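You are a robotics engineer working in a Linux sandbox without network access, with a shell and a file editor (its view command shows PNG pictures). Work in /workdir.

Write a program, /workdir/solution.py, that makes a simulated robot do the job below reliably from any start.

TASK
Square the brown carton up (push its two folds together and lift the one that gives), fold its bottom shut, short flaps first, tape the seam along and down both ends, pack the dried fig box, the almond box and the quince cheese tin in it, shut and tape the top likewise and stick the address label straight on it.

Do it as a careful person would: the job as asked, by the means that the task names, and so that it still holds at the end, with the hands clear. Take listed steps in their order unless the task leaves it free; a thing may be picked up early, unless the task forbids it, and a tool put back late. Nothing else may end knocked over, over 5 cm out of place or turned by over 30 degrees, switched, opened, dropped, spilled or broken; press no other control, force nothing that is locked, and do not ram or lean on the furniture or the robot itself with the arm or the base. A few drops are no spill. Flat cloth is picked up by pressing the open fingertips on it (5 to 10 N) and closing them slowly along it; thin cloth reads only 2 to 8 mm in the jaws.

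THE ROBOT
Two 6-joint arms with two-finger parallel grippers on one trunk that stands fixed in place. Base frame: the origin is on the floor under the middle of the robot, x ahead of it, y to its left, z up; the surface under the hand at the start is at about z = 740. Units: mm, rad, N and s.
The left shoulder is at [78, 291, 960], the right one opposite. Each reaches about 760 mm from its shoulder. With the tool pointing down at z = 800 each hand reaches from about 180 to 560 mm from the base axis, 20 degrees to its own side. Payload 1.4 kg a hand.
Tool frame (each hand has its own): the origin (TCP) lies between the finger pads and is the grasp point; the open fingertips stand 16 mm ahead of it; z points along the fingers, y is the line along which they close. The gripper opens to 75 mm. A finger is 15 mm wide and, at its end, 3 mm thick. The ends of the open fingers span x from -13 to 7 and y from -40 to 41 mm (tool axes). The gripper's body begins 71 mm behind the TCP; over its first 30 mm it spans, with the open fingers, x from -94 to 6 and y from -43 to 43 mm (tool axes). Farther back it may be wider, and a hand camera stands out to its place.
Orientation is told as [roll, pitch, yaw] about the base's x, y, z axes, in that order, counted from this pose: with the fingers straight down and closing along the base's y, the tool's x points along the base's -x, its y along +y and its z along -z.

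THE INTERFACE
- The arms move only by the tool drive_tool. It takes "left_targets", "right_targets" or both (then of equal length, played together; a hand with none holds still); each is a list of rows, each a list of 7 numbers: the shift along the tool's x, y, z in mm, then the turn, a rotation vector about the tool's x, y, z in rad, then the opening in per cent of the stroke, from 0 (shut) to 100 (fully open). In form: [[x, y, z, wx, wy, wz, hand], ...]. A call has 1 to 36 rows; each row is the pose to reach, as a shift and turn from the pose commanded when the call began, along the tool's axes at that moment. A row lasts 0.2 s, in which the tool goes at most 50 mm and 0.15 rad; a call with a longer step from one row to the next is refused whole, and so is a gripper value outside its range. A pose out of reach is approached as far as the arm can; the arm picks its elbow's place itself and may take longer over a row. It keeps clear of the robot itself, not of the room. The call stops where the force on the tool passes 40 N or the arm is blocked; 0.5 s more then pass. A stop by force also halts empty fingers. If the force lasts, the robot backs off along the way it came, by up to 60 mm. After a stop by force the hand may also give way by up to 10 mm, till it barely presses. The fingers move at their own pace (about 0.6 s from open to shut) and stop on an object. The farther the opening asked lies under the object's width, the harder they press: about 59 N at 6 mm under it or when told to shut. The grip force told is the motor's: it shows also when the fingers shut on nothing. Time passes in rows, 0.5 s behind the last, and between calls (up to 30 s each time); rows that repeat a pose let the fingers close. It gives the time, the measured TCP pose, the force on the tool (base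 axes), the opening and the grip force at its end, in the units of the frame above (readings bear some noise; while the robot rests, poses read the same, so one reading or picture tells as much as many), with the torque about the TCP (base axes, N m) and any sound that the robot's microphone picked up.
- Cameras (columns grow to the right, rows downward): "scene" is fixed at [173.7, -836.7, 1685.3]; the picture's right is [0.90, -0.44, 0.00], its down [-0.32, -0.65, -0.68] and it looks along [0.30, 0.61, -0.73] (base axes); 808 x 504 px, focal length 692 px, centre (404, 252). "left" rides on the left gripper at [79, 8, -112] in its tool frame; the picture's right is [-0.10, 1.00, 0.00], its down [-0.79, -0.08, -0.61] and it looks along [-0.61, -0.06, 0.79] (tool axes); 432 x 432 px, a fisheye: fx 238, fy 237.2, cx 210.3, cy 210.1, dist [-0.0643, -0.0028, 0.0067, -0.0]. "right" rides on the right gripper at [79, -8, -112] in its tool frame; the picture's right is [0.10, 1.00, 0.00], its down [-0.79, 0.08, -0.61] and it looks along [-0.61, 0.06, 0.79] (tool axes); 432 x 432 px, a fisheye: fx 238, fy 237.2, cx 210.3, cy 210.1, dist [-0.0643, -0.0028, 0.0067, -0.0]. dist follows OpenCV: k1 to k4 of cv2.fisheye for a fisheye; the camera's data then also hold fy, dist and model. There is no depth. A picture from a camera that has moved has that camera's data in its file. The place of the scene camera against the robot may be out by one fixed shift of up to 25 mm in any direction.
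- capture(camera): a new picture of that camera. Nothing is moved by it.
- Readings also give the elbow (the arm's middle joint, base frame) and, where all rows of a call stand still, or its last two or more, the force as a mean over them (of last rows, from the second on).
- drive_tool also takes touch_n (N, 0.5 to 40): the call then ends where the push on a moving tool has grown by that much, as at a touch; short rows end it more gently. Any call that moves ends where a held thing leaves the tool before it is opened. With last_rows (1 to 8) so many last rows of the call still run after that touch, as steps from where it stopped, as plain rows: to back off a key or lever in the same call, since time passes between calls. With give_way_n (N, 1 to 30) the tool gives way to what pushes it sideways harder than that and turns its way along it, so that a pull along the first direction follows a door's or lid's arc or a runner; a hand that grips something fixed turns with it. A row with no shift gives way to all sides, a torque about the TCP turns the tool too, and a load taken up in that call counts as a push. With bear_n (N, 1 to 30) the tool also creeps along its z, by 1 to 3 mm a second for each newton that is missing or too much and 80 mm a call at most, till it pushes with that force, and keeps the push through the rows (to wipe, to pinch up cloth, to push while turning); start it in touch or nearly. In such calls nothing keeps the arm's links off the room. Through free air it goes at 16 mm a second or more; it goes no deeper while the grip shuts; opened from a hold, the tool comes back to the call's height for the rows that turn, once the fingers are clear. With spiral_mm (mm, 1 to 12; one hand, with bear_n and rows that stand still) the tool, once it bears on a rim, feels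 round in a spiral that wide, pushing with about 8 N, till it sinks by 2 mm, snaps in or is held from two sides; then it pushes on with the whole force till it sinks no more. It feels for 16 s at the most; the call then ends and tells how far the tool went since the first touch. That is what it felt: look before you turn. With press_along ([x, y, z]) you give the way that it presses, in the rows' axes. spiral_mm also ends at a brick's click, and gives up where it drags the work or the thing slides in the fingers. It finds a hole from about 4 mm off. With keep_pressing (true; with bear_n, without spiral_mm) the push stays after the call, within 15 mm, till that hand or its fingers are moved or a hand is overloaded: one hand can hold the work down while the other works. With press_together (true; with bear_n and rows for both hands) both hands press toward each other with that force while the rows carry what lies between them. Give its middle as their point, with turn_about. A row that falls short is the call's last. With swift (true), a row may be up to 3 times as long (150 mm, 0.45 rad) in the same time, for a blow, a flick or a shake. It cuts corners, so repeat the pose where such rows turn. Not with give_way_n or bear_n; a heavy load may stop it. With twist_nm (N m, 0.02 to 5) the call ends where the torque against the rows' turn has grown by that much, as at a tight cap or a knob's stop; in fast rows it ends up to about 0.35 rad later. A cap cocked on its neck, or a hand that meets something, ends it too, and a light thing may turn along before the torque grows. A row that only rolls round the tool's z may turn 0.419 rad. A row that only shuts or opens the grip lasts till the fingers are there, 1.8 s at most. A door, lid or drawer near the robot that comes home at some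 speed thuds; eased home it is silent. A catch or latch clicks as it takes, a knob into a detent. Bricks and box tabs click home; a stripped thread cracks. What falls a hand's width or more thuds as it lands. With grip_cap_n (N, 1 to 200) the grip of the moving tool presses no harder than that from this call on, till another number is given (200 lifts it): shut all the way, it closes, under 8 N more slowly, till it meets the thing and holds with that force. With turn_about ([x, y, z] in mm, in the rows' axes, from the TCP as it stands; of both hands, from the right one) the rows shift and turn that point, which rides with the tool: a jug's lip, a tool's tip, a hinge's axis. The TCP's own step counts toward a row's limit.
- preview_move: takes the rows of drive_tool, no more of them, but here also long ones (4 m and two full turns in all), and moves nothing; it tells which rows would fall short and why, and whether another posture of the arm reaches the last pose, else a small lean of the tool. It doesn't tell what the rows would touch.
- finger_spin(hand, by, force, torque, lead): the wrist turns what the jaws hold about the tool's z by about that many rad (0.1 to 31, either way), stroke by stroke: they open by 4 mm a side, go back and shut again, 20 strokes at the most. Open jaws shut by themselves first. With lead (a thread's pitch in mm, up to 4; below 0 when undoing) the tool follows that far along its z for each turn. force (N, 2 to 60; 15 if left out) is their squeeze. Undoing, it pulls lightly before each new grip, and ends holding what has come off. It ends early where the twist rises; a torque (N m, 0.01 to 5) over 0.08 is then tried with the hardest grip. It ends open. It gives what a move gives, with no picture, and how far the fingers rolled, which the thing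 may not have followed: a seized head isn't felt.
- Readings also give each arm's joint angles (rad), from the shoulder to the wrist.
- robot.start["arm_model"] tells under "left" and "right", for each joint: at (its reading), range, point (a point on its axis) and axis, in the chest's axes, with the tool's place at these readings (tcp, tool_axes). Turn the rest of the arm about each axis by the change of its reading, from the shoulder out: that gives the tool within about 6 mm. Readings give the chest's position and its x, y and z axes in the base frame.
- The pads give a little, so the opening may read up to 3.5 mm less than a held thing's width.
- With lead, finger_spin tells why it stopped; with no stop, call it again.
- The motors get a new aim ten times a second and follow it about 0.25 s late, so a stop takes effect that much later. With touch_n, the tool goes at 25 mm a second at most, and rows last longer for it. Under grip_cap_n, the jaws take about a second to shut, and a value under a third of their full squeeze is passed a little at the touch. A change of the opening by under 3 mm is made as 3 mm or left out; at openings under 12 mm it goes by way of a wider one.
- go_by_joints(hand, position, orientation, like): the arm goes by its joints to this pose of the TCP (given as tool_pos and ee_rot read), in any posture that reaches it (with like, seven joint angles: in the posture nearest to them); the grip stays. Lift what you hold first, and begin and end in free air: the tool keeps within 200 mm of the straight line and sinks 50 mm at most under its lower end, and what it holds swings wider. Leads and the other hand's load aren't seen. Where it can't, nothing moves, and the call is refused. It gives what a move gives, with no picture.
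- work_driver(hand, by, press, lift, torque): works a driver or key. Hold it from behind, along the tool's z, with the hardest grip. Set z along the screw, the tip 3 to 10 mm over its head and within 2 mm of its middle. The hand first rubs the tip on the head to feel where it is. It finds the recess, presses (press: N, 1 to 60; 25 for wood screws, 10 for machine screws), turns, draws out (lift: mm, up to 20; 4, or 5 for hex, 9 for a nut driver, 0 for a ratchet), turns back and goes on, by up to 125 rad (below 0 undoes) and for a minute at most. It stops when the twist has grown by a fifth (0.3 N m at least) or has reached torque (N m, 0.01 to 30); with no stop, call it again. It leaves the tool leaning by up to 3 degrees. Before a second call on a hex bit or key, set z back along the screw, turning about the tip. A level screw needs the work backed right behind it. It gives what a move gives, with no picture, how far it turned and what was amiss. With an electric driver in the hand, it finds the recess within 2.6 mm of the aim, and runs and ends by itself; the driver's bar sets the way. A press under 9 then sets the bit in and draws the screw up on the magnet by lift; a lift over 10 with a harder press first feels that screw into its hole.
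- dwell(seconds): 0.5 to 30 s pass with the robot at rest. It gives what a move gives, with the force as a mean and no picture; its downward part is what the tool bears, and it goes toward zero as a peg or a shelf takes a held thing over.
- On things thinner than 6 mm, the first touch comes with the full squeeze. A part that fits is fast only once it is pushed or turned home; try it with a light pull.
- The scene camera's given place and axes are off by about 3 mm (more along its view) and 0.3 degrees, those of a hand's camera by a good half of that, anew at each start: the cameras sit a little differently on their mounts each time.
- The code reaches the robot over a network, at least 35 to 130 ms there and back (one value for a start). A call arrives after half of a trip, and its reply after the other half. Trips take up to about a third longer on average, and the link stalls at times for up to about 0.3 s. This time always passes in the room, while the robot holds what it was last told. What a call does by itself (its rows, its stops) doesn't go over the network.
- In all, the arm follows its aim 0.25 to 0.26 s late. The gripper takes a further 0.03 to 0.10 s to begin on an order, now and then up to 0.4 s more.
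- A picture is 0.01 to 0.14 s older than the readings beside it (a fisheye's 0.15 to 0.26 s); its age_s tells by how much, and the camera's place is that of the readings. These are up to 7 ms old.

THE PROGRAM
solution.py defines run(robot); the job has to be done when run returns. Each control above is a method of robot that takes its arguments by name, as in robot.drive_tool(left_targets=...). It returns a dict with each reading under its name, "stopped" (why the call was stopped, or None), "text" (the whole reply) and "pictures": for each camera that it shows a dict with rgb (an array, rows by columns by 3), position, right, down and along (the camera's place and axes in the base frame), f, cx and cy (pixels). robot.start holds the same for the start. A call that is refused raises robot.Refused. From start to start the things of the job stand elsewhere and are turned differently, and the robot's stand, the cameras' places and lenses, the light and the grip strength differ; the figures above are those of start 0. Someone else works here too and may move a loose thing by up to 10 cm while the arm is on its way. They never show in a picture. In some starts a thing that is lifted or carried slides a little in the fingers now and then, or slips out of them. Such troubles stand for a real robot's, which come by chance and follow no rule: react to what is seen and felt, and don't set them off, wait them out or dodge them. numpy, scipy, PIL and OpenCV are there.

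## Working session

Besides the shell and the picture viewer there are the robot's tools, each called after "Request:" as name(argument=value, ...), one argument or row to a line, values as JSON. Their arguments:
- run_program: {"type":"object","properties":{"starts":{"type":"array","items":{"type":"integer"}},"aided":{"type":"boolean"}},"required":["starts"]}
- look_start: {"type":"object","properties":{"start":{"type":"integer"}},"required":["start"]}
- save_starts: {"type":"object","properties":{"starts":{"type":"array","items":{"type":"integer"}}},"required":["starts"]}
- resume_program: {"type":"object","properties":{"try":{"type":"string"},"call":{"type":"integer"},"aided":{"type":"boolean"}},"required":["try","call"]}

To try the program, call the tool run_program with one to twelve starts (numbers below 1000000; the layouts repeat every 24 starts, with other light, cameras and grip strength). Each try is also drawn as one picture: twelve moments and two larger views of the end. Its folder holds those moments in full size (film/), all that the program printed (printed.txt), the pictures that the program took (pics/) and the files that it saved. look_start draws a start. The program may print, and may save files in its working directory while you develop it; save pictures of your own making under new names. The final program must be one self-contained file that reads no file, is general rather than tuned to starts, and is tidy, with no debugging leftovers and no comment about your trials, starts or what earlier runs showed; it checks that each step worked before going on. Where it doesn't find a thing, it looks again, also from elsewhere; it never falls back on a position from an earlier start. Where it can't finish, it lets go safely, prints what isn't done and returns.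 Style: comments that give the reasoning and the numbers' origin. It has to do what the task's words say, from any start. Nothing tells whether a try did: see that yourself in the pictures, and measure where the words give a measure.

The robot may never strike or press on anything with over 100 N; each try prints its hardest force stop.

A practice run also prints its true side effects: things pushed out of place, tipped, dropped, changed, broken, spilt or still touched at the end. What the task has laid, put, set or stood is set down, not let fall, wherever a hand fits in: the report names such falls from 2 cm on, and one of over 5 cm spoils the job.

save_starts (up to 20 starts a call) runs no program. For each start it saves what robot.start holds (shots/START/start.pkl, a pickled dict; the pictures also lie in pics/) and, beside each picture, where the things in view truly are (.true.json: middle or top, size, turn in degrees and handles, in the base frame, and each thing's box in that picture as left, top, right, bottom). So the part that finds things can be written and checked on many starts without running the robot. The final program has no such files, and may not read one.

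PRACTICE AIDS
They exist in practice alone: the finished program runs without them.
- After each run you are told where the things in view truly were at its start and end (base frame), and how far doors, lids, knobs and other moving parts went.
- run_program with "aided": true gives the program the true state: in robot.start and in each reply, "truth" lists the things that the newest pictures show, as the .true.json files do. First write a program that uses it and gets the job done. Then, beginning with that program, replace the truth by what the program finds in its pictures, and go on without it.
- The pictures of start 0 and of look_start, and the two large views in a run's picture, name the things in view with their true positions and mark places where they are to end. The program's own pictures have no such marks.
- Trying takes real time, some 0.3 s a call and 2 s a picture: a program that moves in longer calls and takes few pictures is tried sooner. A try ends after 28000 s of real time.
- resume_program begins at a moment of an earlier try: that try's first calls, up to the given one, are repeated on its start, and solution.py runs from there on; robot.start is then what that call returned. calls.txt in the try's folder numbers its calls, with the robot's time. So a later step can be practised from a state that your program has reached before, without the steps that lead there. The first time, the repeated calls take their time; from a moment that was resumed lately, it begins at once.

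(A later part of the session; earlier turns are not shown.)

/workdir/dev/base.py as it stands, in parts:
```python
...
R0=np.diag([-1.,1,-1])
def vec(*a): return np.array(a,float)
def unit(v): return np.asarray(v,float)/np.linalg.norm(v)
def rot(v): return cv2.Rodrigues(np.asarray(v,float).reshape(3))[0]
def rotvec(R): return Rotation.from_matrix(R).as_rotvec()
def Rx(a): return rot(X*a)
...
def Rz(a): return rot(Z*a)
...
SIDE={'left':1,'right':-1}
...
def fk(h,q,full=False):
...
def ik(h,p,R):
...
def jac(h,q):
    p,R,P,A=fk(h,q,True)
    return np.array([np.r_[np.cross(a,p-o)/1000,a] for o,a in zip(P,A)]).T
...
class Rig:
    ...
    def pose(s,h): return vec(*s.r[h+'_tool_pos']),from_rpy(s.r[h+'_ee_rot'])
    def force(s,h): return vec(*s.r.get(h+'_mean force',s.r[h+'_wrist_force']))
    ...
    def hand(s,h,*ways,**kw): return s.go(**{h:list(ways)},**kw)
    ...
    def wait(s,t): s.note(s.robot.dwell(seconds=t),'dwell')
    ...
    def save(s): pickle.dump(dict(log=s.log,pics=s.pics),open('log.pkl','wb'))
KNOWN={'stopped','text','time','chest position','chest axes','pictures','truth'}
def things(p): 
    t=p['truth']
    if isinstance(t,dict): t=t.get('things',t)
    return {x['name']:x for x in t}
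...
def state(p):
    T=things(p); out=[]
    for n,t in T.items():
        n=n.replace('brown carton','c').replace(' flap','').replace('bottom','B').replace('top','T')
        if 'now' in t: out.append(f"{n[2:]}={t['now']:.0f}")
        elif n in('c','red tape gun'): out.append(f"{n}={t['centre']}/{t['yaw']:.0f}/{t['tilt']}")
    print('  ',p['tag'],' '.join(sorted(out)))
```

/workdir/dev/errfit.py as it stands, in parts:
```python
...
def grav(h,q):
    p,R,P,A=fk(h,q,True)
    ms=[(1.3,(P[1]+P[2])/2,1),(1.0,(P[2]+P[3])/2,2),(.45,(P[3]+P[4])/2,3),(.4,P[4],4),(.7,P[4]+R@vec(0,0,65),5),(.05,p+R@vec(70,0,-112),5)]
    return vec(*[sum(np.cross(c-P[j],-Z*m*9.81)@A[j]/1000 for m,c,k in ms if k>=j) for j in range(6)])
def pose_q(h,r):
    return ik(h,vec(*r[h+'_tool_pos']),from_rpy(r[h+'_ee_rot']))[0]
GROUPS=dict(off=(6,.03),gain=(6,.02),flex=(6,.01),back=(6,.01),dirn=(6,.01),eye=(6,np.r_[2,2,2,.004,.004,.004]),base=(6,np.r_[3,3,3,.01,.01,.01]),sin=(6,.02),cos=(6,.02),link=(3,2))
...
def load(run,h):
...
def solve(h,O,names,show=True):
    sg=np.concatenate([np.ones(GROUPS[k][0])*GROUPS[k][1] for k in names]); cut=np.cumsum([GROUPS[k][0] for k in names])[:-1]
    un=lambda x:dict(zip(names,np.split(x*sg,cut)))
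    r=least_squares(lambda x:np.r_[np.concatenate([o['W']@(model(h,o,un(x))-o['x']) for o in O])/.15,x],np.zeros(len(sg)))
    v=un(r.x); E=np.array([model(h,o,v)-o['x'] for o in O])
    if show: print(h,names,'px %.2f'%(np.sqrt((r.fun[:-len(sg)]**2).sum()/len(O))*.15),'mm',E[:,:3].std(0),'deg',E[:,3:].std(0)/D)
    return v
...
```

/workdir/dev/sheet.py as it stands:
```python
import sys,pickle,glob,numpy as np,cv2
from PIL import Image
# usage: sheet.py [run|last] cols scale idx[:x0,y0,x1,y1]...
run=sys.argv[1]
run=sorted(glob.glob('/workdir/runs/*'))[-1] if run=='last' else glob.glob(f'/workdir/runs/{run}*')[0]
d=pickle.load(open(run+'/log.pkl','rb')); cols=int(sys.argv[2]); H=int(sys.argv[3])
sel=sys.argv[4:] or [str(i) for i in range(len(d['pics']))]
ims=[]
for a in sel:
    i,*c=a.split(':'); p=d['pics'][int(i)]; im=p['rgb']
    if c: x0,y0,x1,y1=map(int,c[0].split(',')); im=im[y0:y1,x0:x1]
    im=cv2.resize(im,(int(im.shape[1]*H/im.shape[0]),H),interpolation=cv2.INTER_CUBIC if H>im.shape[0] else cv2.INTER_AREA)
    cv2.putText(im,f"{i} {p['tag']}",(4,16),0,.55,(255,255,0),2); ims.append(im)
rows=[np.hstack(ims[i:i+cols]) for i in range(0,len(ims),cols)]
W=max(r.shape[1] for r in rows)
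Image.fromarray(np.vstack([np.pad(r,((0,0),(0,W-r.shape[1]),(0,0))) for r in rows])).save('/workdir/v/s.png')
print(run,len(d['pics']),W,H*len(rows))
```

```bash
cd /workdir
cat > /tmp/t.py <<'E'
import sys; sys.path.insert(0,'/workdir/dev')
from errfit import *
d=pickle.load(open('/workdir/runs/006_start6/log.pkl','rb'))
for h in SIDE:
    E=[];T=[];S=[];G=[];prev=None
    for l in d['log']:
        r=l['r']; qc=ik(h,*l['cmd'][h])[0]; q=pose_q(h,r)
        if prev is not None and np.abs(qc-prev).max()>.05:
            E.append(q-qc); T.append(jac(h,q).T@np.r_[r[h+'_wrist_force'],r[h+'_moment']]); S.append(qc-prev); G.append(grav(h,q))
        prev=qc
    E,T,S,G=map(np.array,(E,T,S,G))
    for j in range(6):
        k=np.polyfit(E[:,j],T[:,j],1); m=np.abs(S[:,j])>.1
        a=np.linalg.lstsq(np.c_[np.sign(S[m,j]),np.ones(m.sum()),G[m,j]],E[m,j],rcond=None)[0]
        print(h,j,'K %.1f b %.2f res %.2f'%(k[0],k[1],(T[:,j]-np.polyval(k,E[:,j])).std()),'err deg: fric,bias,grav',a/D,'rest %.2f'%((E[m,j]-np.c_[np.sign(S[m,j]),np.ones(m.sum()),G[m,j]]@a).std()/D),'|g| %.1f'%np.abs(G[:,j]).mean())
    print((E[:12]/D).T.round(1)); print(S[:12].T.round(1))
E
python3 /tmp/t.py
```

```text
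left 0 K 18.2 b 0.22 res 0.60 err deg: fric,bias,grav [-0.32 -0.01  0.  ] rest 0.10 |g| 0.0
left 1 K -16.3 b 0.19 res 0.66 err deg: fric,bias,grav [-0.71 -0.17  0.01] rest 0.28 |g| 7.5
left 2 K 103.2 b -0.12 res 0.83 err deg: fric,bias,grav [-0.62  0.38 -0.01] rest 0.30 |g| 5.5
left 3 K -37.9 b 0.17 res 1.02 err deg: fric,bias,grav [-0.4  -0.2  -0.01] rest 0.31 |g| 0.5
left 4 K -0.5 b -0.06 res 0.18 err deg: fric,bias,grav [-0.55  0.02  0.34] rest 0.16 |g| 0.2
left 5 K 4.0 b 0.00 res 0.19 err deg: fric,bias,grav [-0.47  0.02  0.37] rest 0.18 |g| 0.0
[[-0.2  0.3 -0.3 -0.1 -0.3 -0.4 -0.3  0.5  0.3 -0.4  0.3 -0.2]
 [-0.9  0.5 -0.6 -1.4  0.8 -0.8  1.1  0.7 -0.6  0.7  0.2 -0.6]
 [ 0.8 -0.1  0.6  1.3  0.7 -0.1 -1.1 -0.2  0.6 -0.5  1.1 -0.3]
 [ 0.  -0.6 -0.3 -0.5 -0.5  0.   0.9 -0.4 -0.4  0.4 -0.8  0.1]
 [ 0.8  0.8  0.7 -0.3 -0.6 -0.5 -0.5  0.8  0.6 -0.3  0.5 -0.2]
 [-0.4 -0.6  0.3 -0.   0.4  0.3 -0.6  0.7  0.2  0.   0.4  0.7]]
[[ 0.9 -0.4  0.1  0.5  0.   0.3  0.3 -0.3 -0.2  0.4 -0.4  0. ]
 [ 0.3 -0.4  0.4  0.2 -0.1  0.1 -0.4 -0.2  0.3 -0.6 -0.1  0.1]
 [-0.1  0.1 -0.2 -0.5 -0.3  0.2  0.4  0.2 -0.1  0.6 -0.2  0.2]
 [-0.5  0.5  0.  -0.2  0.2 -0.4 -0.1  0.1  0.1 -0.4  0.5 -0.6]
 [-0.8 -0.1 -0.1  0.3  0.2  0.1  0.5 -0.3 -0.3  0.5 -0.4  0.1]
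 [ 0.8  0.4 -0.4  0.4 -0.1 -0.6  0.5 -0.7 -0.2  0.  -0.5 -0.5]]
right 0 K 19.8 b -0.10 res 0.66 err deg: fric,bias,grav [-0.25 -0.03  0.  ] rest 0.11 |g| 0.0
right 1 K -9.3 b 0.08 res 0.43 err deg: fric,bias,grav [-0.65 -0.42  0.06] rest 0.15 |g| 6.6
right 2 K 96.7 b 0.01 res 0.93 err deg: fric,bias,grav [-0.5   0.38 -0.06] rest 0.20 |g| 5.0
right 3 K -1.2 b 0.06 res 0.86 err deg: fric,bias,grav [-0.32 -0.12  0.07] rest 0.29 |g| 0.3
right 4 K 3.8 b 0.04 res 0.15 err deg: fric,bias,grav [-0.48 -0.04  0.5 ] rest 0.17 |g| 0.2
right 5 K 10.2 b 0.02 res 0.14 err deg: fric,bias,grav [-0.36 -0.04 -2.69] rest 0.23 |g| 0.0
[[-0.3  0.2 -0.2 -0.2 -0.1 -0.2 -0.4 -0.2 -0.4  0.2 -0.4  0.3]
 [ 0.4 -0.6 -0.3  0.8  0.8  0.5 -0.7 -0.7  0.5 -0.6  0.6  0.2]
 [-0.3  0.7  0.1  0.8 -0.6 -0.4  0.4 -0.1 -0.3  0.6  0.8 -0.5]
 [ 0.1 -0.7 -0.   0.4  0.6 -0.7 -0.2 -0.2 -0.  -0.3 -0.4 -0.4]
 [ 0.7  0.8 -0.3 -0.5 -0.1 -0.6 -0.9 -0.7 -0.4  0.3  0.3  0.5]
 [-0.2  0.5 -0.6  0.3  0.2  0.5  0.3  0.  -0.3 -0.3  0.   0.4]]
[[ 0.2 -0.   0.3  0.5  0.   0.5  0.4  0.1  0.1 -0.5  0.2 -0.5]
 [-0.   0.4  0.  -0.1 -0.3 -0.2  0.5  0.  -0.1  0.2 -0.5 -0.3]
 [ 0.4 -0.3 -0.4 -0.2  0.8  0.1 -0.4  0.2  0.2 -0.6 -0.   0.1]
 [-0.4  0.3  0.2 -0.1 -0.7  0.1  0.5 -0.2 -0.2  0.3  0.3  0. ]
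 [-0.8 -0.2  0.2  0.3  0.3  0.6  0.3  0.2 -0.  -0.5 -0.  -0.3]
 [ 0.5 -0.3  0.6 -0.2 -0.  -0.5 -0.6 -0.3 -0.1  0.5 -0.1 -0.1]]
```

```bash
cd /workdir
cat > /tmp/t.py <<'E'
import sys; sys.path.insert(0,'/workdir/dev')
from errfit import *
GROUPS['base']=(6,np.r_[12,12,12,1e-5,1e-5,1e-5]); GROUPS['off']=(6,np.r_[.008,.008,.008,.05,.03,.03])
out={}
for h in SIDE:
    v=solve(h,load('006_start6',h),['off','eye','base','dirn','back'])
    for k in v: print('   ',k,v[k]/D if k not in('eye','base','link') else np.r_[v[k][:3],v[k][3:]/D])
    out[h]=dict(off=v['off'].round(5).tolist(),base=v['base'][:3].round(2).tolist(),eye=v['eye'].round(5).tolist())
open('/workdir/dev/cal6.py','w').write('CAL='+repr(out)+'\n')
E
python3 /tmp/t.py
cat > dev/rig2.py <<'E'
FRIC=vec(.28,.62,.52,.33,.48,.40)*D
KP=vec(80,80,80,10,10,10)
PLAY=vec(.18,.03,.03,.03,.06,.09)*D
class Rig(Rig):
    def __init__(s,robot):
        super().__init__(robot)
        s.cal={h:{k:np.array(v) for k,v in CAL[h].items()} for h in SIDE}
        s.sgn={h:np.zeros(6) for h in SIDE}; s.load={h:None for h in SIDE}; s.bias={h:np.zeros(6) for h in SIDE}
        s.aim={h:s.at(h) for h in SIDE}
    def q(s,h): return ik(h,*s.pose(h))[0]+s.cal[h]['off']-PLAY*s.sgn[h]
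    def at(s,h):
        p,R=fk(h,s.q(h)); return p+s.cal[h]['base'],R
    def qof(s,h,p,R): return ik(h,p-s.cal[h]['base'],R)[0]
    def sag(s,h,q):
        if s.load[h] is None: return 0
        w,c=s.load[h]; R=fk(h,q)[1]
        return jac(h,q).T@np.r_[-w*Z,np.cross(R@c/1000,-w*Z)]/KP
    def track(s,ways,v=40,w=0.12,hold=0):
        keep=s.cmd; s.cmd=s.aim; out=super().track(ways,v,w,hold); s.cmd=keep
        return out
    def play(s,t,**kw):
        rows={}; sg={}
        for h in t:
            prev=s.qof(h,*s.aim[h]); sgn=s.sgn[h].copy(); rows[h]=[]; sg[h]=[]; worst=9
            for p,R,g in t[h]:
                q=s.qof(h,p,R); sgn=np.clip(sgn+(q-prev)/(.15*D),-1,1); prev=q
                qc=q-s.cal[h]['off']+(FRIC+PLAY)*sgn-s.sag(h,q)+s.bias[h]
                pc,Rc=fk(h,qc); rows[h].append((pc,Rc,g)); sg[h].append(sgn)
                m=ik(h,pc,Rc)[1]
                if m<worst: worst,wq=m,qc
            if worst<0: print('   IK margin',h,round(worst,3),wq)
        n=len(rows[h])
        for a in range(0,n,36):
            b=min(a+36,n); args={}
            for h in t:
                p0,Q=s.cmd[h]
                args[h+'_targets']=[[*map(float,Q.T@(p-p0)),*map(float,rotvec(Q.T@R)),float(g)] for p,R,g in rows[h][a:b]]
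            r=s.robot.drive_tool(**args,**kw); s.r=r
            for k in r:
                if (k not in KNOWN and not k.startswith(('left','right','stopped'))) or 'short' in k: print('   >>',k,':',r[k])
            if r['stopped']:
                import re
                m=re.search(r'row (\d+)',r['stopped']); k=a+int(m.group(1))-1 if m else b-1
                print('   STOP',r['stopped'][:90 if 'as was asked' in r['stopped'] else 400])
                for h in t:
                    p1=rows[h][k][0]; p0=rows[h][k-1][0] if k>a else s.cmd[h][0]; d=p1-p0
                    s.cmd[h]=(p0+d*((s.pose(h)[0]-p0)@d)/max(d@d,1e-9),rows[h][k][1]); s.sgn[h]=sg[h][k]; s.grip[h]=t[h][k][2]
                    qc=ik(h,*s.cmd[h])[0]; q=qc+s.cal[h]['off']-(FRIC+PLAY)*s.sgn[h]+s.sag(h,qc)-s.bias[h]
                    s.aim[h]=(fk(h,q)[0]+s.cal[h]['base'],t[h][k][1])
                s.note(r,'drive'); return False
            for h in t: s.cmd[h]=rows[h][b-1][:2]; s.aim[h]=t[h][b-1][:2]; s.grip[h]=t[h][b-1][2]; s.sgn[h]=sg[h][b-1]
            s.note(r,'drive')
        return True
    def go(s,left=None,right=None,v=30,w=0.1,hold=0,**kw):
        ways={h:(x if isinstance(x,list) else [x]) for h,x in (('left',left),('right',right)) if x is not None}
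        return s.play(s.track(ways,v,w,hold),**kw)
    def setgrip(s,h,g,**kw):
        s.note(s.robot.drive_tool(**{h+'_targets':[[0,0,0,0,0,0,float(g)]]},**kw),'grip'); s.grip[h]=g
    def swing(s,**to):
        ways={}; qs={h:(s.qof(h,*s.aim[h]),s.qof(h,*x[:2])) for h,x in to.items()}
        n=int(max(np.abs(b-a).max() for a,b in qs.values())/.06)+1
        for h,(a,b) in qs.items():
            ways[h]=[(fk(h,a+(b-a)*k/n)[0]+s.cal[h]['base'],fk(h,a+(b-a)*k/n)[1],*to[h][2:]) for k in range(1,n+1)]
        return s.go(**ways,v=35,w=.115)
    def show(s,h,tag=''):
        p,R=s.at(h); c,Q=s.aim[h]
        print(f"{tag:8s} t={s.r['time']:.0f} {h[0]} at {np.round(p)} err {np.round(p-c,1)} {np.round(rotvec(R@Q.T)/D,1)} F {np.round(s.force(h),1)} w {s.r[h+'_grip_width']}")
    def snap(s,cam,tag=''):
        c=super().snap(cam,tag)
        if cam!='scene':
            p0,Q0=s.pose(cam); p,R=s.at(cam); e=s.cal[cam]['eye']; p=p+R@e[:3]; Q=R@rot(e[3:])@Q0.T
            c.update(position=Q@(c['position']-p0)+p,right=Q@c['right'],down=Q@c['down'],along=Q@c['along'])
        c['at']={h:s.at(h) for h in SIDE}
        return c
    def note(s,r,what):
        super().note(r,what); s.log[-1]['st']=pickle.dumps({k:getattr(s,k) for k in('cmd','aim','grip','sgn','load','bias')})
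E
cat > dev/mk.sh <<'E'
#!/bin/bash
# usage: mk.sh exp.py [run call] -> solution.py = base + cal6 + rig2 + exp ; with run/call the Rig state of that call is restored (for resume_program)
cd /workdir
cat dev/base.py dev/cal6.py dev/rig2.py dev/common.py $1 > solution.py
python3 - "$2" "$3" >> solution.py <<'F'
import sys,pickle,glob
st=None
if sys.argv[1]:
    d=pickle.load(open(glob.glob(f'/workdir/runs/{sys.argv[1]}*')[0]+'/log.pkl','rb'))
    calls=open(glob.glob(f'/workdir/runs/{sys.argv[1]}*')[0]+'/calls.txt').read().split('\n')
    t=float([c for c in calls if c.split()[:1]==[sys.argv[2]]][0].split()[1])
    st=[l for l in d['log'] if l['r']['time']<=t+.06][-1]['st']
print(f'''
def run(robot):
    import contextlib
    g=Rig(robot); st={st!r}
    if st: g.__dict__.update(pickle.loads(st))
    np.set_printoptions(suppress=True,precision=2,linewidth=200)
    with open('log.txt','w') as f, contextlib.redirect_stdout(f):
        try: exp(g)
        finally: g.save()''')
F
python3 -c "import ast;ast.parse(open('/workdir/solution.py').read())"
E
cat > dev/common.py <<'E'
def tip(p,R,y=0): return p-R@vec(-3,y,16)
def carton(p):
    T=things(p); return T
E
cat > dev/e4.py <<'E'
def exp(g):
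    g.go(left=(vec(400,150,930),R0,0),right=(vec(440,-180,800),R0,100))
    g.hand('right',(tip(vec(440,-180,758),R0),R0),v=10); g.show('right')
    g.hand('right',(tip(vec(440,-180,742),R0),R0),v=5); g.show('right','press')
    g.hand('right',(tip(vec(410,-150,742),R0),R0),v=5); g.show('right','drag')
    g.hand('right',(vec(410,-200,850),R0),v=20); p=g.snap('right'); state(p); T=things(p)
    bw=T['brown carton back wall']; u=unit(vec(*bw['centre'])-bw['pivot']); u=np.cross(Z,-vec(*bw['axis'])); c=vec(*bw['pivot'])+u*180; c[2]=0
    A=Rz(np.arctan2(u[1],u[0])-np.pi/2); print(c,u)
    P=lambda x,y,z: c+A@vec(x,y,z)
    RR=A@Rx(35*D)@R0; RL=A@Rx(-30*D)@R0; gap=25
    tipR=lambda p: tip(p,RR,-gap/2-2)
    g.go(right=(tipR(P(0,-195,800)),RR,gap/.75),left=(tip(P(-10,195,800),RL),RL,0))
    g.go(right=(tipR(P(0,-195,755)),RR),left=(tip(P(-10,195,755),RL),RL),v=15)
    g.show('left'); g.show('right')
    g.go(right=(tipR(P(0,-195,738)),RR),left=(tip(P(-10,195,738),RL),RL),v=5)
    g.show('left'); g.show('right')
    g.go(right=(tipR(P(0,-160,738)),RR),left=(tip(P(-10,180,736),RL),RL),v=4)
    g.show('left'); g.show('right'); g.snap('right','in'); state(g.snap('left','in'))
    def arc(a): return P(0,-30-146*np.cos(a*D),743+146*np.sin(a*D))
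    a0=5
    for a in (15,30,60,90):
        g.hand('right',*[(arc(b),A@Rx((35+b/9)*D)@R0) for b in np.arange(a0+5,a+1,5)],v=8,hold=2); a0=a
        g.show('right',str(a)); g.show('left'); state(g.snap('scene',str(a)))
    g.snap('right','90')
    g.hand('right',(g.aim['right'][0]+A@vec(0,-80,40),None),v=8); state(g.snap('right','free'))
    g.wait(5); state(g.snap('scene','later'))
E
dev/mk.sh dev/e4.py
```

```text
left ['off', 'eye', 'base', 'dirn', 'back'] px 0.35 mm [2.24 1.79 2.15] deg [0.2  0.25 0.16]
    off [ 0.17  0.77 -0.06  2.94  0.74 -0.93]
    eye [-0.78  0.19 -1.87 -0.25 -0.35  0.01]
    base [13.87  1.57  0.2   0.   -0.   -0.  ]
    dirn [-0.17 -0.05 -0.03 -0.06 -0.04 -0.12]
    back [-0.    0.05 -0.09  0.09  0.03  0.46]
right ['off', 'eye', 'base', 'dirn', 'back'] px 0.35 mm [1.48 1.29 2.04] deg [0.18 0.26 0.15]
    off [ 0.75  0.14 -0.03 -4.31  1.55  1.64]
    eye [-0.72  0.49  0.93 -0.19 -0.36  0.02]
    base [-16.36  -1.68   5.19   0.     0.     0.  ]
    dirn [-0.2  -0.05 -0.06 -0.04 -0.09 -0.15]
    back [ 0.    0.22 -0.05  0.14  0.2   0.46]
```

Request:
run_program(
  starts=[6],
  aided=true,
)

```text
start 6: the program ran to its end; ended at 37 s after 25 calls; force stops 0; side effects: none; picture: runs/007_start6/film.png
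truly, at the start (base frame, mm): dried fig box middle [353.0, 113.0, 758.0], turned -84.0 degrees; brown carton inside top [440.0, -55.0, 818.0], turned -90.0 degrees; almond box middle [417.0, 288.0, 757.0], turned -80.0 degrees; quince cheese tin middle [385.0, -385.0, 762.0], turned -90.0 degrees; address label middle [595.0, 200.0, 815.0], turned -90.0 degrees; brown carton back bottom flap middle [396.0, -205.0, 751.0], turned to 0.0 degrees (shut 90.0, open 0.0); brown carton right bottom flap middle [400.0, -235.0, 744.0], turned to -0.0 degrees (shut 90.0, open 0.0); brown carton back wall middle [490.0, -205.0, 751.0], turned to 178.0 degrees (shut 90.0, open 0.0); brown carton front bottom flap middle [396.0, -55.0, 742.0], turned to 0.0 degrees (shut 90.0, open 0.0); brown carton right wall middle [490.0, -235.0, 744.0], turned to 2.0 degrees (shut 90.0, open 0.0); brown carton left bottom flap middle [400.0, -25.0, 748.0], turned to 0.0 degrees (shut 90.0, open 0.0); brown carton left wall middle [490.0, -25.0, 748.0], turned to 2.0 degrees (shut 90.0, open 0.0); brown carton back top flap middle [584.0, -205.0, 751.0], turned to 0.0 degrees (shut 90.0, open 0.0); brown carton right top flap middle [580.0, -235.0, 744.0], turned to -0.0 degrees (shut 90.0, open 0.0); label feeder middle [621.0, 200.0, 777.0], turned -90.0 degrees; brown carton front top flap middle [584.0, -55.0, 742.0], turned to 0.0 degrees (shut 90.0, open 0.0)
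truly, at the end (base frame, mm): brown carton middle [476.0, -26.0, 742.0], turned -88.0 degrees; dried fig box middle [350.0, 127.0, 758.0], turned -88.0 degrees; brown carton inside top [427.0, -28.0, 818.0], turned -88.0 degrees; almond box middle [417.0, 288.0, 757.0], turned -80.0 degrees; quince cheese tin middle [385.0, -385.0, 762.0], turned -90.0 degrees; address label middle [595.0, 200.0, 815.0], turned -90.0 degrees; brown carton left wall middle [475.0, 4.0, 748.0], turned to 2.0 degrees (shut 90.0, open 0.0); brown carton left bottom flap middle [385.0, 1.0, 748.0], turned to 0.1 degrees (shut 90.0, open 0.0); brown carton left top flap middle [565.0, 8.0, 748.0], turned to 0.2 degrees (shut 90.0, open 0.0); brown carton front bottom flap middle [382.0, -30.0, 742.0], turned to 0.3 degrees (shut 90.0, open 0.0); brown carton front top flap middle [570.0, -22.0, 742.0], turned to -0.1 degrees (shut 90.0, open 0.0); label feeder middle [621.0, 200.0, 777.0], turned -90.0 degrees; brown carton right wall middle [483.0, -206.0, 744.0], turned to 2.0 degrees (shut 90.0, open 0.0); brown carton back wall middle [482.0, -176.0, 751.0], turned to 178.0 degrees (shut 90.0, open 0.0); brown carton right bottom flap middle [393.0, -209.0, 744.0], turned to -0.0 degrees (shut 90.0, open 0.0); brown carton back bottom flap middle [388.0, -179.0, 751.0], turned to 0.4 degrees (shut 90.0, open 0.0)
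truly, parts that move: brown carton back bottom flap turns from 90 (shut) to 0 (open) degrees: 0 at the start, 0 to 0.4 on the way, 0.4 at the end; brown carton right bottom flap turns from 90 (shut) to 0 (open) degrees: -0 at the start, -0 to -0 on the way, -0 at the end; brown carton back wall turns from 90 (shut) to 0 (open) degrees: 178 at the start, 178 to 178 on the way, 178 at the end; brown carton front bottom flap turns from 90 (shut) to 0 (open) degrees: 0 at the start, 0 to 0.3 on the way, 0.3 at the end; brown carton right wall turns from 90 (shut) to 0 (open) degrees: 2 at the start, 2 to 2 on the way, 2 at the end; brown carton left bottom flap turns from 90 (shut) to 0 (open) degrees: 0 at the start, 0 to 0.1 on the way, 0.1 at the end; brown carton left wall turns from 90 (shut) to 0 (open) degrees: 2 at the start, 2 to 2 on the way, 2 at the end; brown carton back top flap turns from 90 (shut) to 0 (open) degrees: 0 at the start, 0 to 0.5 on the way, 0.5 at the end
```

```bash
cd /workdir; dev/L; python3 dev/sheet.py last 4 300 1 2 7 8 3:150,50,600,450 4:150,50,600,450 6:150,50,600,450 9:150,50,600,450
```

```text
         t=3 r at [ 437. -181.  776.] err [-0.1 -1.1  1.5] [ 0.2  0.  -0. ] F [0.1 0.8 1.4] w 75.0
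press    t=5 r at [ 436. -182.  770.] err [-0.6 -1.6 12. ] [ 0.2  0.1 -0. ] F [-2.1 -1.2  6.8] w 75.0
drag     t=7 r at [ 420. -154.  770.] err [12.5 -4.1 12.1] [ 0.1 -2.5 -0.6] F [ 6.5 -0.5  4.9] w 74.8
    back B=0 back T=0 back wall=178 front B=0 front T=-0 left B=0 left T=0 left wall=2 right B=-0 right T=-0 right wall=2
[ 471.8 -105.     0. ] [ 0.01  1.   -0.  ]
         t=12 l at [461.  99. 770.] err [0.1 0.5 1.4] [-0.1 -0.4 -0. ] F [-2.9  0.   2.8] w 0.0
         t=12 r at [ 467. -299.  776.] err [-0.3 -1.9  0.1] [-0.2  0.3 -0.2] F [-0.1  0.7  1.1] w 24.5
         t=14 l at [463.  98. 767.] err [ 1.7 -0.4 14.8] [-0.3 -0.8 -0. ] F [-4.4  1.1  9. ] w 0.0
         t=14 r at [ 466. -300.  764.] err [-0.4 -2.3  5. ] [-0.2  0.1 -0.2] F [-2.6  0.2  3.8] w 24.4
         t=16 l at [461.  88. 752.] err [0.4 4.5 2.3] [0.1 0.3 0.4] F [-8.5  4.8  4.3] w 0.0
         t=16 r at [ 470. -278.  764.] err [  3.2 -15.6   4.4] [-1.5 -0.8 -1. ] F [ 3.9 -7.3  2. ] w 24.8
   in back B=0 back T=0 back wall=178 c=[473.0, -28.0, 742.0]/-91/0 front B=0 left B=0 left T=0 left wall=2 right B=-0 right T=-0 right wall=2
15       t=19 r at [ 470. -279.  775.] err [-0.3 -3.4 -5.3] [-1.  -0.   0.1] F [ 2.3 -1.2 -2.9] w 24.6
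         t=19 l at [461.  87. 752.] err [0.5 4.4 2.5] [0.2 0.3 0.4] F [-4.7  3.9  3.1] w 0.0
   15 back B=0 back T=0 back wall=178 c=[473.0, -28.0, 745.0]/-91/2 front B=0 left B=0 left T=0 left wall=2 right B=-0 right T=-0 right wall=2
30       t=21 r at [ 472. -273.  809.] err [  2.2 -11.4  -6.6] [-2.4 -0.5 -0.2] F [ 3.  -3.6 -2.5] w 24.6
         t=21 l at [461.  87. 752.] err [0.5 4.4 2.5] [0.2 0.3 0.4] F [-5.   3.7  3.3] w 0.0
   30 back B=0 back T=0 back wall=178 c=[474.0, -27.0, 756.0]/-90/8 front B=0 left B=0 left T=0 left wall=2 right B=-0 right T=-0 right wall=2
60       t=25 r at [ 478. -243.  865.] err [  7.7 -35.1  -4.4] [-4.9 -2.2 -1.7] F [  2.6 -11.1   2.2] w 25.3
         t=25 l at [461.  88. 752.] err [0.6 4.7 2.4] [0.5 0.4 0.5] F [-4.6  4.1  3.9] w 0.0
   60 back B=0 back T=0 back wall=178 c=[476.0, -22.0, 776.0]/-89/19 front B=0 left B=0 left T=0 left wall=2 right B=-0 right T=-0 right wall=2
   STOP stopped in row 12 (right hand): the held thing left the tool; the commanded pose is now the measured one
90       t=28 r at [ 482. -169.  904.] err [10.9  3.1 16.7] [-2.6 -3.  -2.2] F [-0.7 -0.4  0.2] w 24.8
         t=28 l at [462.  92. 753.] err [1.  9.1 3.1] [1.  0.8 1.1] F [-0.1  0.8  0.1] w 0.0
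   90 back B=0 back T=0 back wall=178 c=[477.0, -8.0, 797.0]/-88/32 front B=0 left B=0 left T=0 left wall=2 right B=-0 right T=-0 right wall=2
   free back B=0 back T=0 back wall=178 c=[476.0, -26.0, 742.0]/-88/0 front B=0 left B=0 left T=0 left wall=2 right B=-0 right wall=2
   later back B=0 back wall=178 c=[476.0, -26.0, 742.0]/-88/0 front B=0 front T=-0 left B=0 left T=0 left wall=2 right B=-0 right wall=2
/workdir/runs/007_start6 10 1348 600
```

View /workdir/v/s.png

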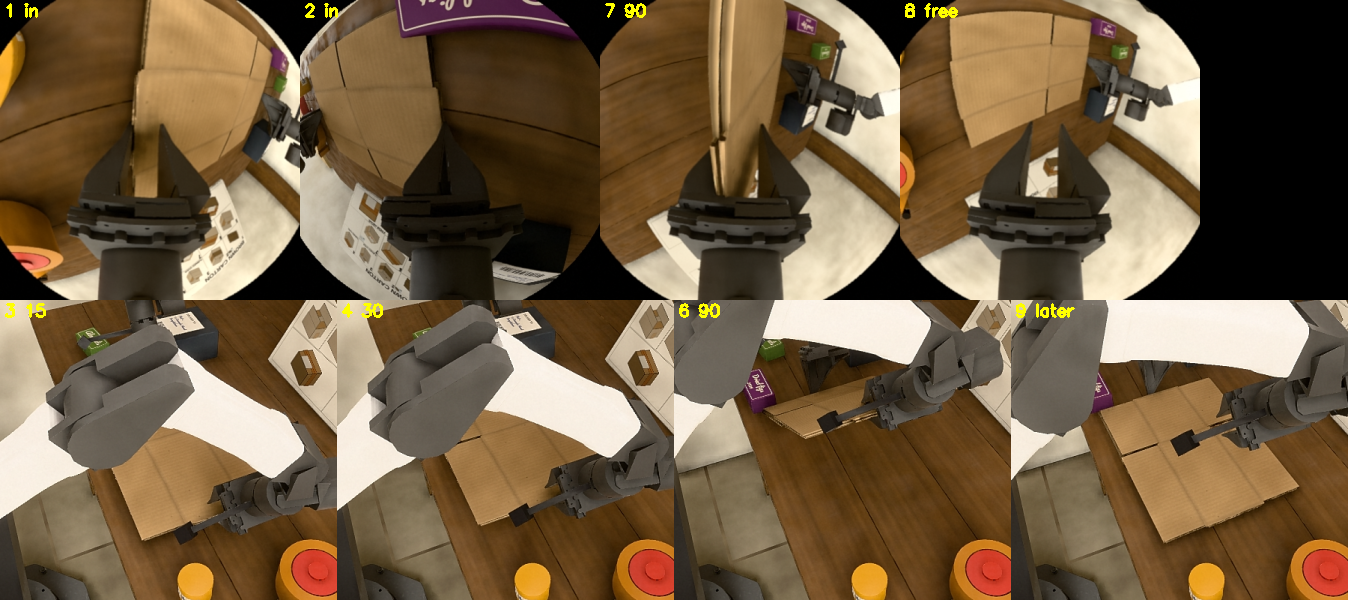

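```bash
cd /workdir; python3 - <<'E'
s=open('dev/rig2.py').read()
s=s.replace("""        s.aim={h:s.at(h) for h in SIDE}
""","""        s.aim={h:s.at(h) for h in SIDE}; s.push={h:np.zeros(3) for h in SIDE}; s.pt={h:vec(-3,0,14) for h in SIDE}
    def lean(s,h,q,F): return jac(h,q).T@np.r_[F,np.cross(fk(h,q)[1]@s.pt[h]/1000,F)]/KP
""")
s=s.replace("""        keep=s.cmd; s.cmd=s.aim; out=super().track(ways,v,w,hold); s.cmd=keep
        return out""","""        out={h:[] for h in ways}; cur={h:(*s.aim[h],s.grip[h],s.push[h]) for h in ways}
        for i in range(max(len(x) for x in ways.values())):
            nxt={}; n=1
            for h,x in ways.items():
                t=list(x[min(i,len(x)-1)])+[None]*4
                nxt[h]=[c if a is None else np.array(a,float) for a,c in zip(t,cur[h])]; a,b=cur[h],nxt[h]
                n=max(n,*np.ceil([np.linalg.norm(b[0]-a[0])/v,np.linalg.norm(rotvec(a[1].T@b[1]))/w,np.linalg.norm(b[3]-a[3])/1.5]).astype(int))
            for h in ways:
                a,b=cur[h],nxt[h]; rv=rotvec(a[1].T@b[1])
                out[h]+=[(a[0]+(b[0]-a[0])*k/n,a[1]@rot(rv*k/n),float(b[2]),a[3]+(b[3]-a[3])*k/n) for k in range(1,n+1)]
            cur=nxt
        for h in ways: out[h]+=[out[h][-1]]*hold
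        return out""")
s=s.replace("for p,R,g in t[h]:","for p,R,g,F in t[h]:").replace("-s.sag(h,q)+s.bias[h]\n","-s.sag(h,q)+s.bias[h]+s.lean(h,q,F)\n")
s=s.replace("s.grip[h]=t[h][b-1][2];","s.grip[h]=t[h][b-1][2]; s.push[h]=t[h][b-1][3];")
s=s.replace("""                    s.aim[h]=(fk(h,q)[0]+s.cal[h]['base'],t[h][k][1])
""","""                    s.push[h]=t[h][k][3]; q=q-s.lean(h,qc,s.push[h])
                    s.aim[h]=(fk(h,q)[0]+s.cal[h]['base'],t[h][k][1])
                    if 'measured one' in r['stopped']: s.cmd[h]=s.pose(h); s.aim[h]=s.at(h); s.push[h]=np.zeros(3)
""")
s=s.replace("'load','bias')","'load','bias','push','pt')")
open('dev/rig2.py','w').write(s)
E
cat > dev/e4.py <<'E'
def exp(g):
    g.go(left=(vec(400,150,930),R0,0),right=(vec(440,-130,800),R0,100))
    g.hand('right',(tip(vec(440,-130,758),R0),R0),v=10)
    g.hand('right',(tip(vec(440,-130,744),R0),R0),v=5)
    g.hand('right',(tip(vec(385,-125,744),R0),R0),v=6); g.show('right','drag')
    g.hand('right',(vec(390,-125,790),R0),(vec(400,-250,850),R0),v=20); p=g.snap('right'); state(p); T=things(p)
    bw=T['brown carton back wall']; u=np.cross(Z,-vec(*bw['axis'])); c=vec(*bw['pivot'])+u*180; c[2]=0
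    A=Rz(np.arctan2(u[1],u[0])-np.pi/2); print(c,u)
    P=lambda x,y,z: c+A@vec(x,y,z)
    RR=A@Rx(10*D)@R0; RL=A@Rx(-25*D)@R0
    g.go(right=(tip(P(0,-200,800),RR),RR,0),left=(tip(P(0,195,800),RL),RL,0))
    g.go(right=(tip(P(0,-200,755),RR),RR),left=(tip(P(0,195,755),RL),RL),v=15)
    g.go(right=(tip(P(0,-200,741),RR),RR),left=(tip(P(0,195,740),RL),RL),v=5)
    g.show('left'); g.show('right')
    g.go(right=(tip(P(0,-184,741),RR),RR),left=(tip(P(0,182,739),RL),RL),v=4)
    g.show('left'); g.show('right'); g.snap('right','in'); state(g.snap('left','in'))
    for F in (5,10,15,20,25,30):
        g.go(right=(tip(P(0,-184,748),RR),None,None,u*F),left=(None,None,None,-u*F-Z*2),hold=3)
        g.show('right',str(F)); g.show('left'); p=g.snap('right',str(F)); state(p)
        if things(p)['brown carton back wall']['now']<172: break
    g.snap('scene')
E
dev/mk.sh dev/e4.py
```

```text
(no output)
```

Request:
run_program(
  starts=[6],
  aided=true,
)

```text
start 6: the program ran to its end; ended at 30 s after 25 calls; force stops 0; side effects: parcel is still touched; parcel right is still touched; parcel back is still touched; picture: runs/008_start6/film.png
truly, at the start (base frame, mm): dried fig box middle [353.0, 113.0, 758.0], turned -84.0 degrees; brown carton inside top [440.0, -55.0, 818.0], turned -90.0 degrees; almond box middle [417.0, 288.0, 757.0], turned -80.0 degrees; quince cheese tin middle [385.0, -385.0, 762.0], turned -90.0 degrees; address label middle [595.0, 200.0, 815.0], turned -90.0 degrees; brown carton back bottom flap middle [396.0, -205.0, 751.0], turned to 0.0 degrees (shut 90.0, open 0.0); brown carton right bottom flap middle [400.0, -235.0, 744.0], turned to -0.0 degrees (shut 90.0, open 0.0); brown carton back wall middle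 [490.0, -205.0, 751.0], turned to 178.0 degrees (shut 90.0, open 0.0); brown carton front bottom flap middle [396.0, -55.0, 742.0], turned to 0.0 degrees (shut 90.0, open 0.0); brown carton right wall middle [490.0, -235.0, 744.0], turned to 2.0 degrees (shut 90.0, open 0.0); brown carton left bottom flap middle [400.0, -25.0, 748.0], turned to 0.0 degrees (shut 90.0, open 0.0); brown carton left wall middle [490.0, -25.0, 748.0], turned to 2.0 degrees (shut 90.0, open 0.0); brown carton back top flap middle [584.0, -205.0, 751.0], turned to 0.0 degrees (shut 90.0, open 0.0); brown carton right top flap middle [580.0, -235.0, 744.0], turned to -0.0 degrees (shut 90.0, open 0.0); label feeder middle [621.0, 200.0, 777.0], turned -90.0 degrees; brown carton front top flap middle [584.0, -55.0, 742.0], turned to 0.0 degrees (shut 90.0, open 0.0)
truly, at the end (base frame, mm): brown carton middle [467.0, -58.0, 742.0], turned -97.0 degrees; dried fig box middle [353.0, 113.0, 758.0], turned -84.0 degrees; brown carton inside top [418.0, -52.0, 818.0], turned -97.0 degrees; quince cheese tin middle [385.0, -385.0, 762.0], turned -90.0 degrees; address label middle [595.0, 200.0, 815.0], turned -90.0 degrees; brown carton right wall middle [446.0, -236.0, 744.0], turned to 2.0 degrees (shut 90.0, open 0.0); brown carton left wall middle [471.0, -28.0, 748.0], turned to 2.0 degrees (shut 90.0, open 0.0); brown carton back wall middle [450.0, -206.0, 751.0], turned to 178.0 degrees (shut 90.0, open 0.0); brown carton right bottom flap middle [357.0, -226.0, 744.0], turned to -0.0 degrees (shut 90.0, open 0.0); brown carton left bottom flap middle [382.0, -17.0, 748.0], turned to 0.0 degrees (shut 90.0, open 0.0); brown carton left top flap middle [560.0, -38.0, 748.0], turned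 to 0.0 degrees (shut 90.0, open 0.0); brown carton back bottom flap middle [356.0, -195.0, 751.0], turned to 0.4 degrees (shut 90.0, open 0.0); brown carton front bottom flap middle [374.0, -46.0, 742.0], turned to 0.1 degrees (shut 90.0, open 0.0); brown carton back top flap middle [543.0, -217.0, 751.0], turned to 0.0 degrees (shut 90.0, open 0.0); red tape gun middle [514.0, -466.0, 769.0], turned 10.0 degrees; label feeder middle [621.0, 200.0, 777.0], turned -90.0 degrees
truly, parts that move: brown carton back bottom flap turns from 90 (shut) to 0 (open) degrees: 0 at the start, 0 to 0.4 on the way, 0.4 at the end; brown carton right bottom flap turns from 90 (shut) to 0 (open) degrees: -0 at the start, -0 to -0 on the way, -0 at the end; brown carton back wall turns from 90 (shut) to 0 (open) degrees: 178 at the start, 178 to 178 on the way, 178 at the end; brown carton front bottom flap turns from 90 (shut) to 0 (open) degrees: 0 at the start, 0 to 0.1 on the way, 0.1 at the end; brown carton right wall turns from 90 (shut) to 0 (open) degrees: 2 at the start, 2 to 2 on the way, 2 at the end; brown carton left bottom flap turns from 90 (shut) to 0 (open) degrees: 0 at the start, 0 to 0 on the way, 0 at the end; brown carton left wall turns from 90 (shut) to 0 (open) degrees: 2 at the start, 2 to 2 on the way, 2 at the end; brown carton back top flap turns from 90 (shut) to 0 (open) degrees: 0 at the start, 0 to 0 on the way, 0 at the end
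```

```bash
cd /workdir; dev/L; python3 dev/sheet.py last 5 280
```

```text
drag     t=7 r at [ 399. -123.  771.] err [16.7  2.1 11.1] [ 0.9 -3.6  0.2] F [8.7 2.2 3.4] w 75.0
    back B=0 back T=0 back wall=178 front B=0 front T=-0 left B=0 left wall=2 red tape gun=[514.0, -466.0, 769.0]/10/0 right B=0 right T=-0 right wall=2
[ 458.8 -130.8    0. ] [ 0.11  0.99 -0.  ]
         t=14 l at [479.  70. 756.] err [0.9 0.4 1.6] [ 0.1 -0.6  0.1] F [ 0.  -1.   1.2] w 0.0
         t=14 r at [ 432. -333.  758.] err [-1.2 -1.   1.3] [-0.1 -0.1  0.1] F [-1.2  1.5  3.3] w 0.0
         t=16 l at [478.  58. 754.] err [1.7 1.4 0.9] [-0.2 -0.4 -0.1] F [-5.   2.8  1.3] w 0.0
         t=16 r at [ 434. -315.  759.] err [-1.2  1.   2. ] [-0.   0.1  0.4] F [ 0.4 -0.4  1.6] w 0.0
   in back B=0 back wall=178 c=[468.0, -56.0, 742.0]/-96/0 front B=0 front T=-0 left B=0 left T=0 left wall=2 right B=0 right T=-0 right wall=2
5        t=18 r at [ 432. -312.  760.] err [-3.   3.9 -4.2] [0.7 0.8 0.3] F [-1.7 -5.1 -2.3] w 0.0
         t=18 l at [478.  56. 753.] err [ 1.4 -1.2 -0.1] [-0.2 -0.4 -0. ] F [-1.   5.3  2.3] w 0.0
   5 back B=0 back T=0 back wall=178 c=[467.0, -56.0, 742.0]/-97/0 front B=0 left B=0 left T=0 left wall=2 right B=0 right T=-0 right wall=2
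10       t=20 r at [ 433. -311.  762.] err [-1.8  5.3 -1.5] [0.8 0.6 0.2] F [ -1.4 -10.1  -2.2] w 0.0
         t=20 l at [478.  54. 754.] err [ 1.1 -3.2  0. ] [-0.4 -0.4 -0.1] F [-1.1 10.5  2.6] w 0.0
   10 back B=0 back wall=178 c=[467.0, -56.0, 743.0]/-97/1 front B=0 front T=-0 left B=0 left T=0 left wall=2 right B=0 right T=-0 right wall=2
15       t=23 r at [ 433. -310.  763.] err [-1.8  6.4 -1. ] [1.  0.4 0.3] F [ -1.6 -14.8  -1.6] w 0.0
         t=23 l at [478.  52. 754.] err [ 1.  -5.   0.6] [-0.6 -0.5 -0.1] F [ 3.4 13.   1.8] w 0.0
   15 back B=0 back wall=178 c=[467.0, -56.0, 743.0]/-97/1 front B=0 front T=-0 left B=0 left T=0 left wall=2 right B=0 right T=-0 right wall=2
20       t=25 r at [ 434. -309.  763.] err [-1.5  7.5 -0.7] [1.3 0.5 0.4] F [ -2.9 -19.6  -2. ] w 0.0
         t=25 l at [477.  50. 755.] err [ 0.7 -6.9  1.1] [-0.8 -0.4 -0.2] F [-2.4 20.2  2.5] w 0.0
   20 back B=0 back wall=178 c=[467.0, -56.0, 743.0]/-97/1 front B=0 front T=-0 left B=0 left T=0 left wall=2 right B=0 right T=-0 right wall=2
25       t=27 r at [ 434. -307.  764.] err [-1.6  8.7 -0.1] [1.5 0.5 0.5] F [ -4.6 -24.1  -1.7] w 0.0
         t=27 l at [477.  48. 755.] err [ 0.5 -8.7  1.3] [-1.1 -0.5 -0.3] F [-1.6 23.5  2.4] w 0.0
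   25 back B=0 back wall=178 c=[467.0, -56.0, 743.0]/-96/1 front B=0 front T=-0 left B=0 left T=0 left wall=2 right B=0 right T=-0 right wall=2
   >> stops so far : 1
   STOP stopped in row 7 (right hand): the arm was blocked (hand on something outside); the commanded pose is now the measured one
30       t=29 r at [ 432. -320.  761.] err [0. 0. 0.] [0. 0. 0.] F [ -3.4 -29.7  -1.3] w 0.0
         t=29 l at [479.  57. 754.] err [0. 0. 0.] [0. 0. 0.] F [-0.2 28.9  2. ] w 0.0
   30 back B=0 back T=0 back wall=178 c=[467.0, -57.0, 742.0]/-97/0 front B=0 left B=0 left T=0 left wall=2 right B=-0 right T=-0 right wall=2
/workdir/runs/008_start6 10 1568 560
```

View /workdir/v/s.png

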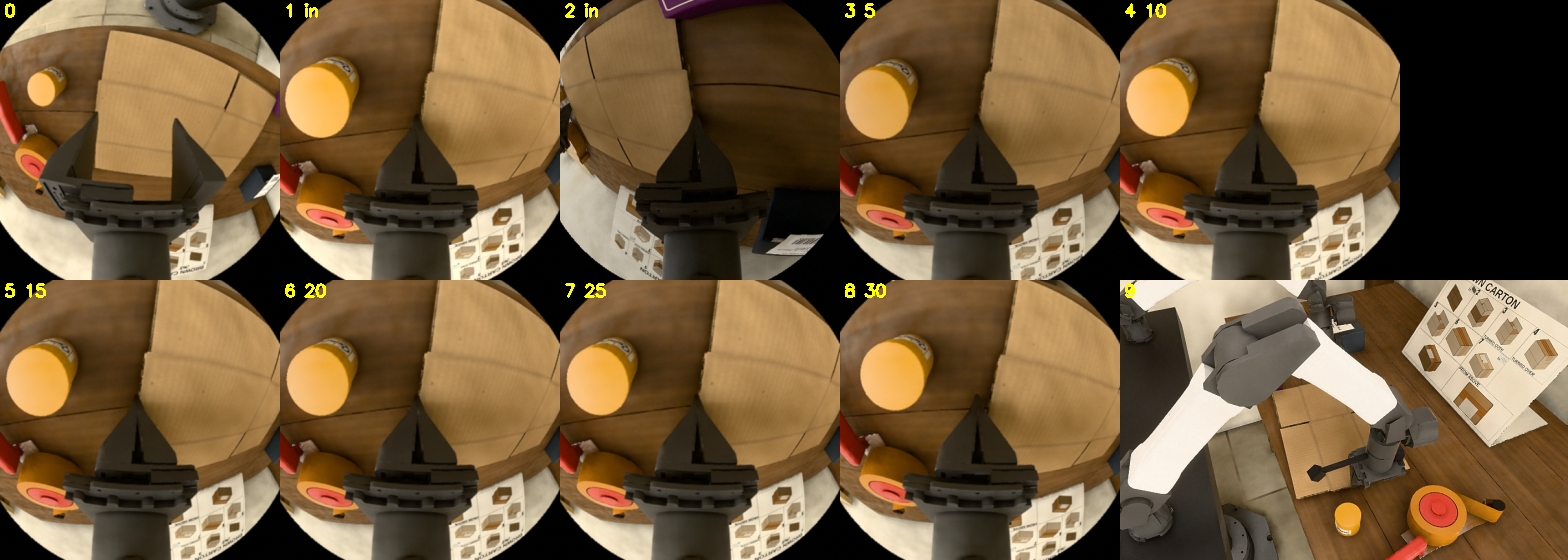

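```bash
cd /workdir
sed -i "s/f\"{n\[2:\]}={t\['now'\]:.0f}\"/f\"{n[2:].replace(' ','')}={t['now']:.1f}\"/" dev/base.py
cat > dev/e4.py <<'E'
def exp(g):
    g.go(left=(vec(400,150,930),R0,0),right=(vec(440,-130,800),R0,100))
    g.hand('right',(tip(vec(450,-130,758),R0),R0),v=10)
    g.hand('right',(tip(vec(450,-130,744),R0),R0),v=5)
    g.hand('right',(tip(vec(395,-125,744),R0),R0),v=6); g.show('right','drag')
    g.hand('right',(vec(400,-125,790),R0),(vec(400,-250,850),R0),v=20); p=g.snap('right'); state(p); T=things(p)
    bw=T['brown carton back wall']; u=np.cross(Z,-vec(*bw['axis'])); c=vec(*bw['pivot'])+u*180; c[2]=0
    A=Rz(np.arctan2(u[1],u[0])-np.pi/2); print(c,u)
    P=lambda x,y,z: c+A@vec(x,y,z)
    RR=A@Rx(-12*D)@R0; RL=A@Rx(-30*D)@R0
    g.go(right=(tip(P(0,-200,800),RR),RR,0),left=(tip(P(0,195,800),RL),RL,0))
    g.go(right=(tip(P(0,-200,755),RR),RR),left=(tip(P(0,195,755),RL),RL),v=15)
    g.go(right=(tip(P(0,-200,742),RR),RR),left=(tip(P(0,195,740),RL),RL),v=5)
    g.go(right=(tip(P(0,-187,742),RR),RR),left=(tip(P(0,182,739),RL),RL),v=4)
    g.show('left'); g.show('right'); g.snap('right','in'); state(g.snap('left','in'))
    for F,z in ((8,742),(8,765),(14,765),(20,765),(25,765),(25,785)):
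        g.go(right=(tip(P(0,-187,z),RR),None,None,u*F),left=(None,None,None,-u*F-Z*2),hold=3,v=4)
        g.show('right',str(F)); g.show('left'); p=g.snap('right',str(F)); state(p)
        if things(p)['brown carton back wall']['now']<172: break
    g.snap('scene')
E
dev/mk.sh dev/e4.py
```

```text
(no output)
```

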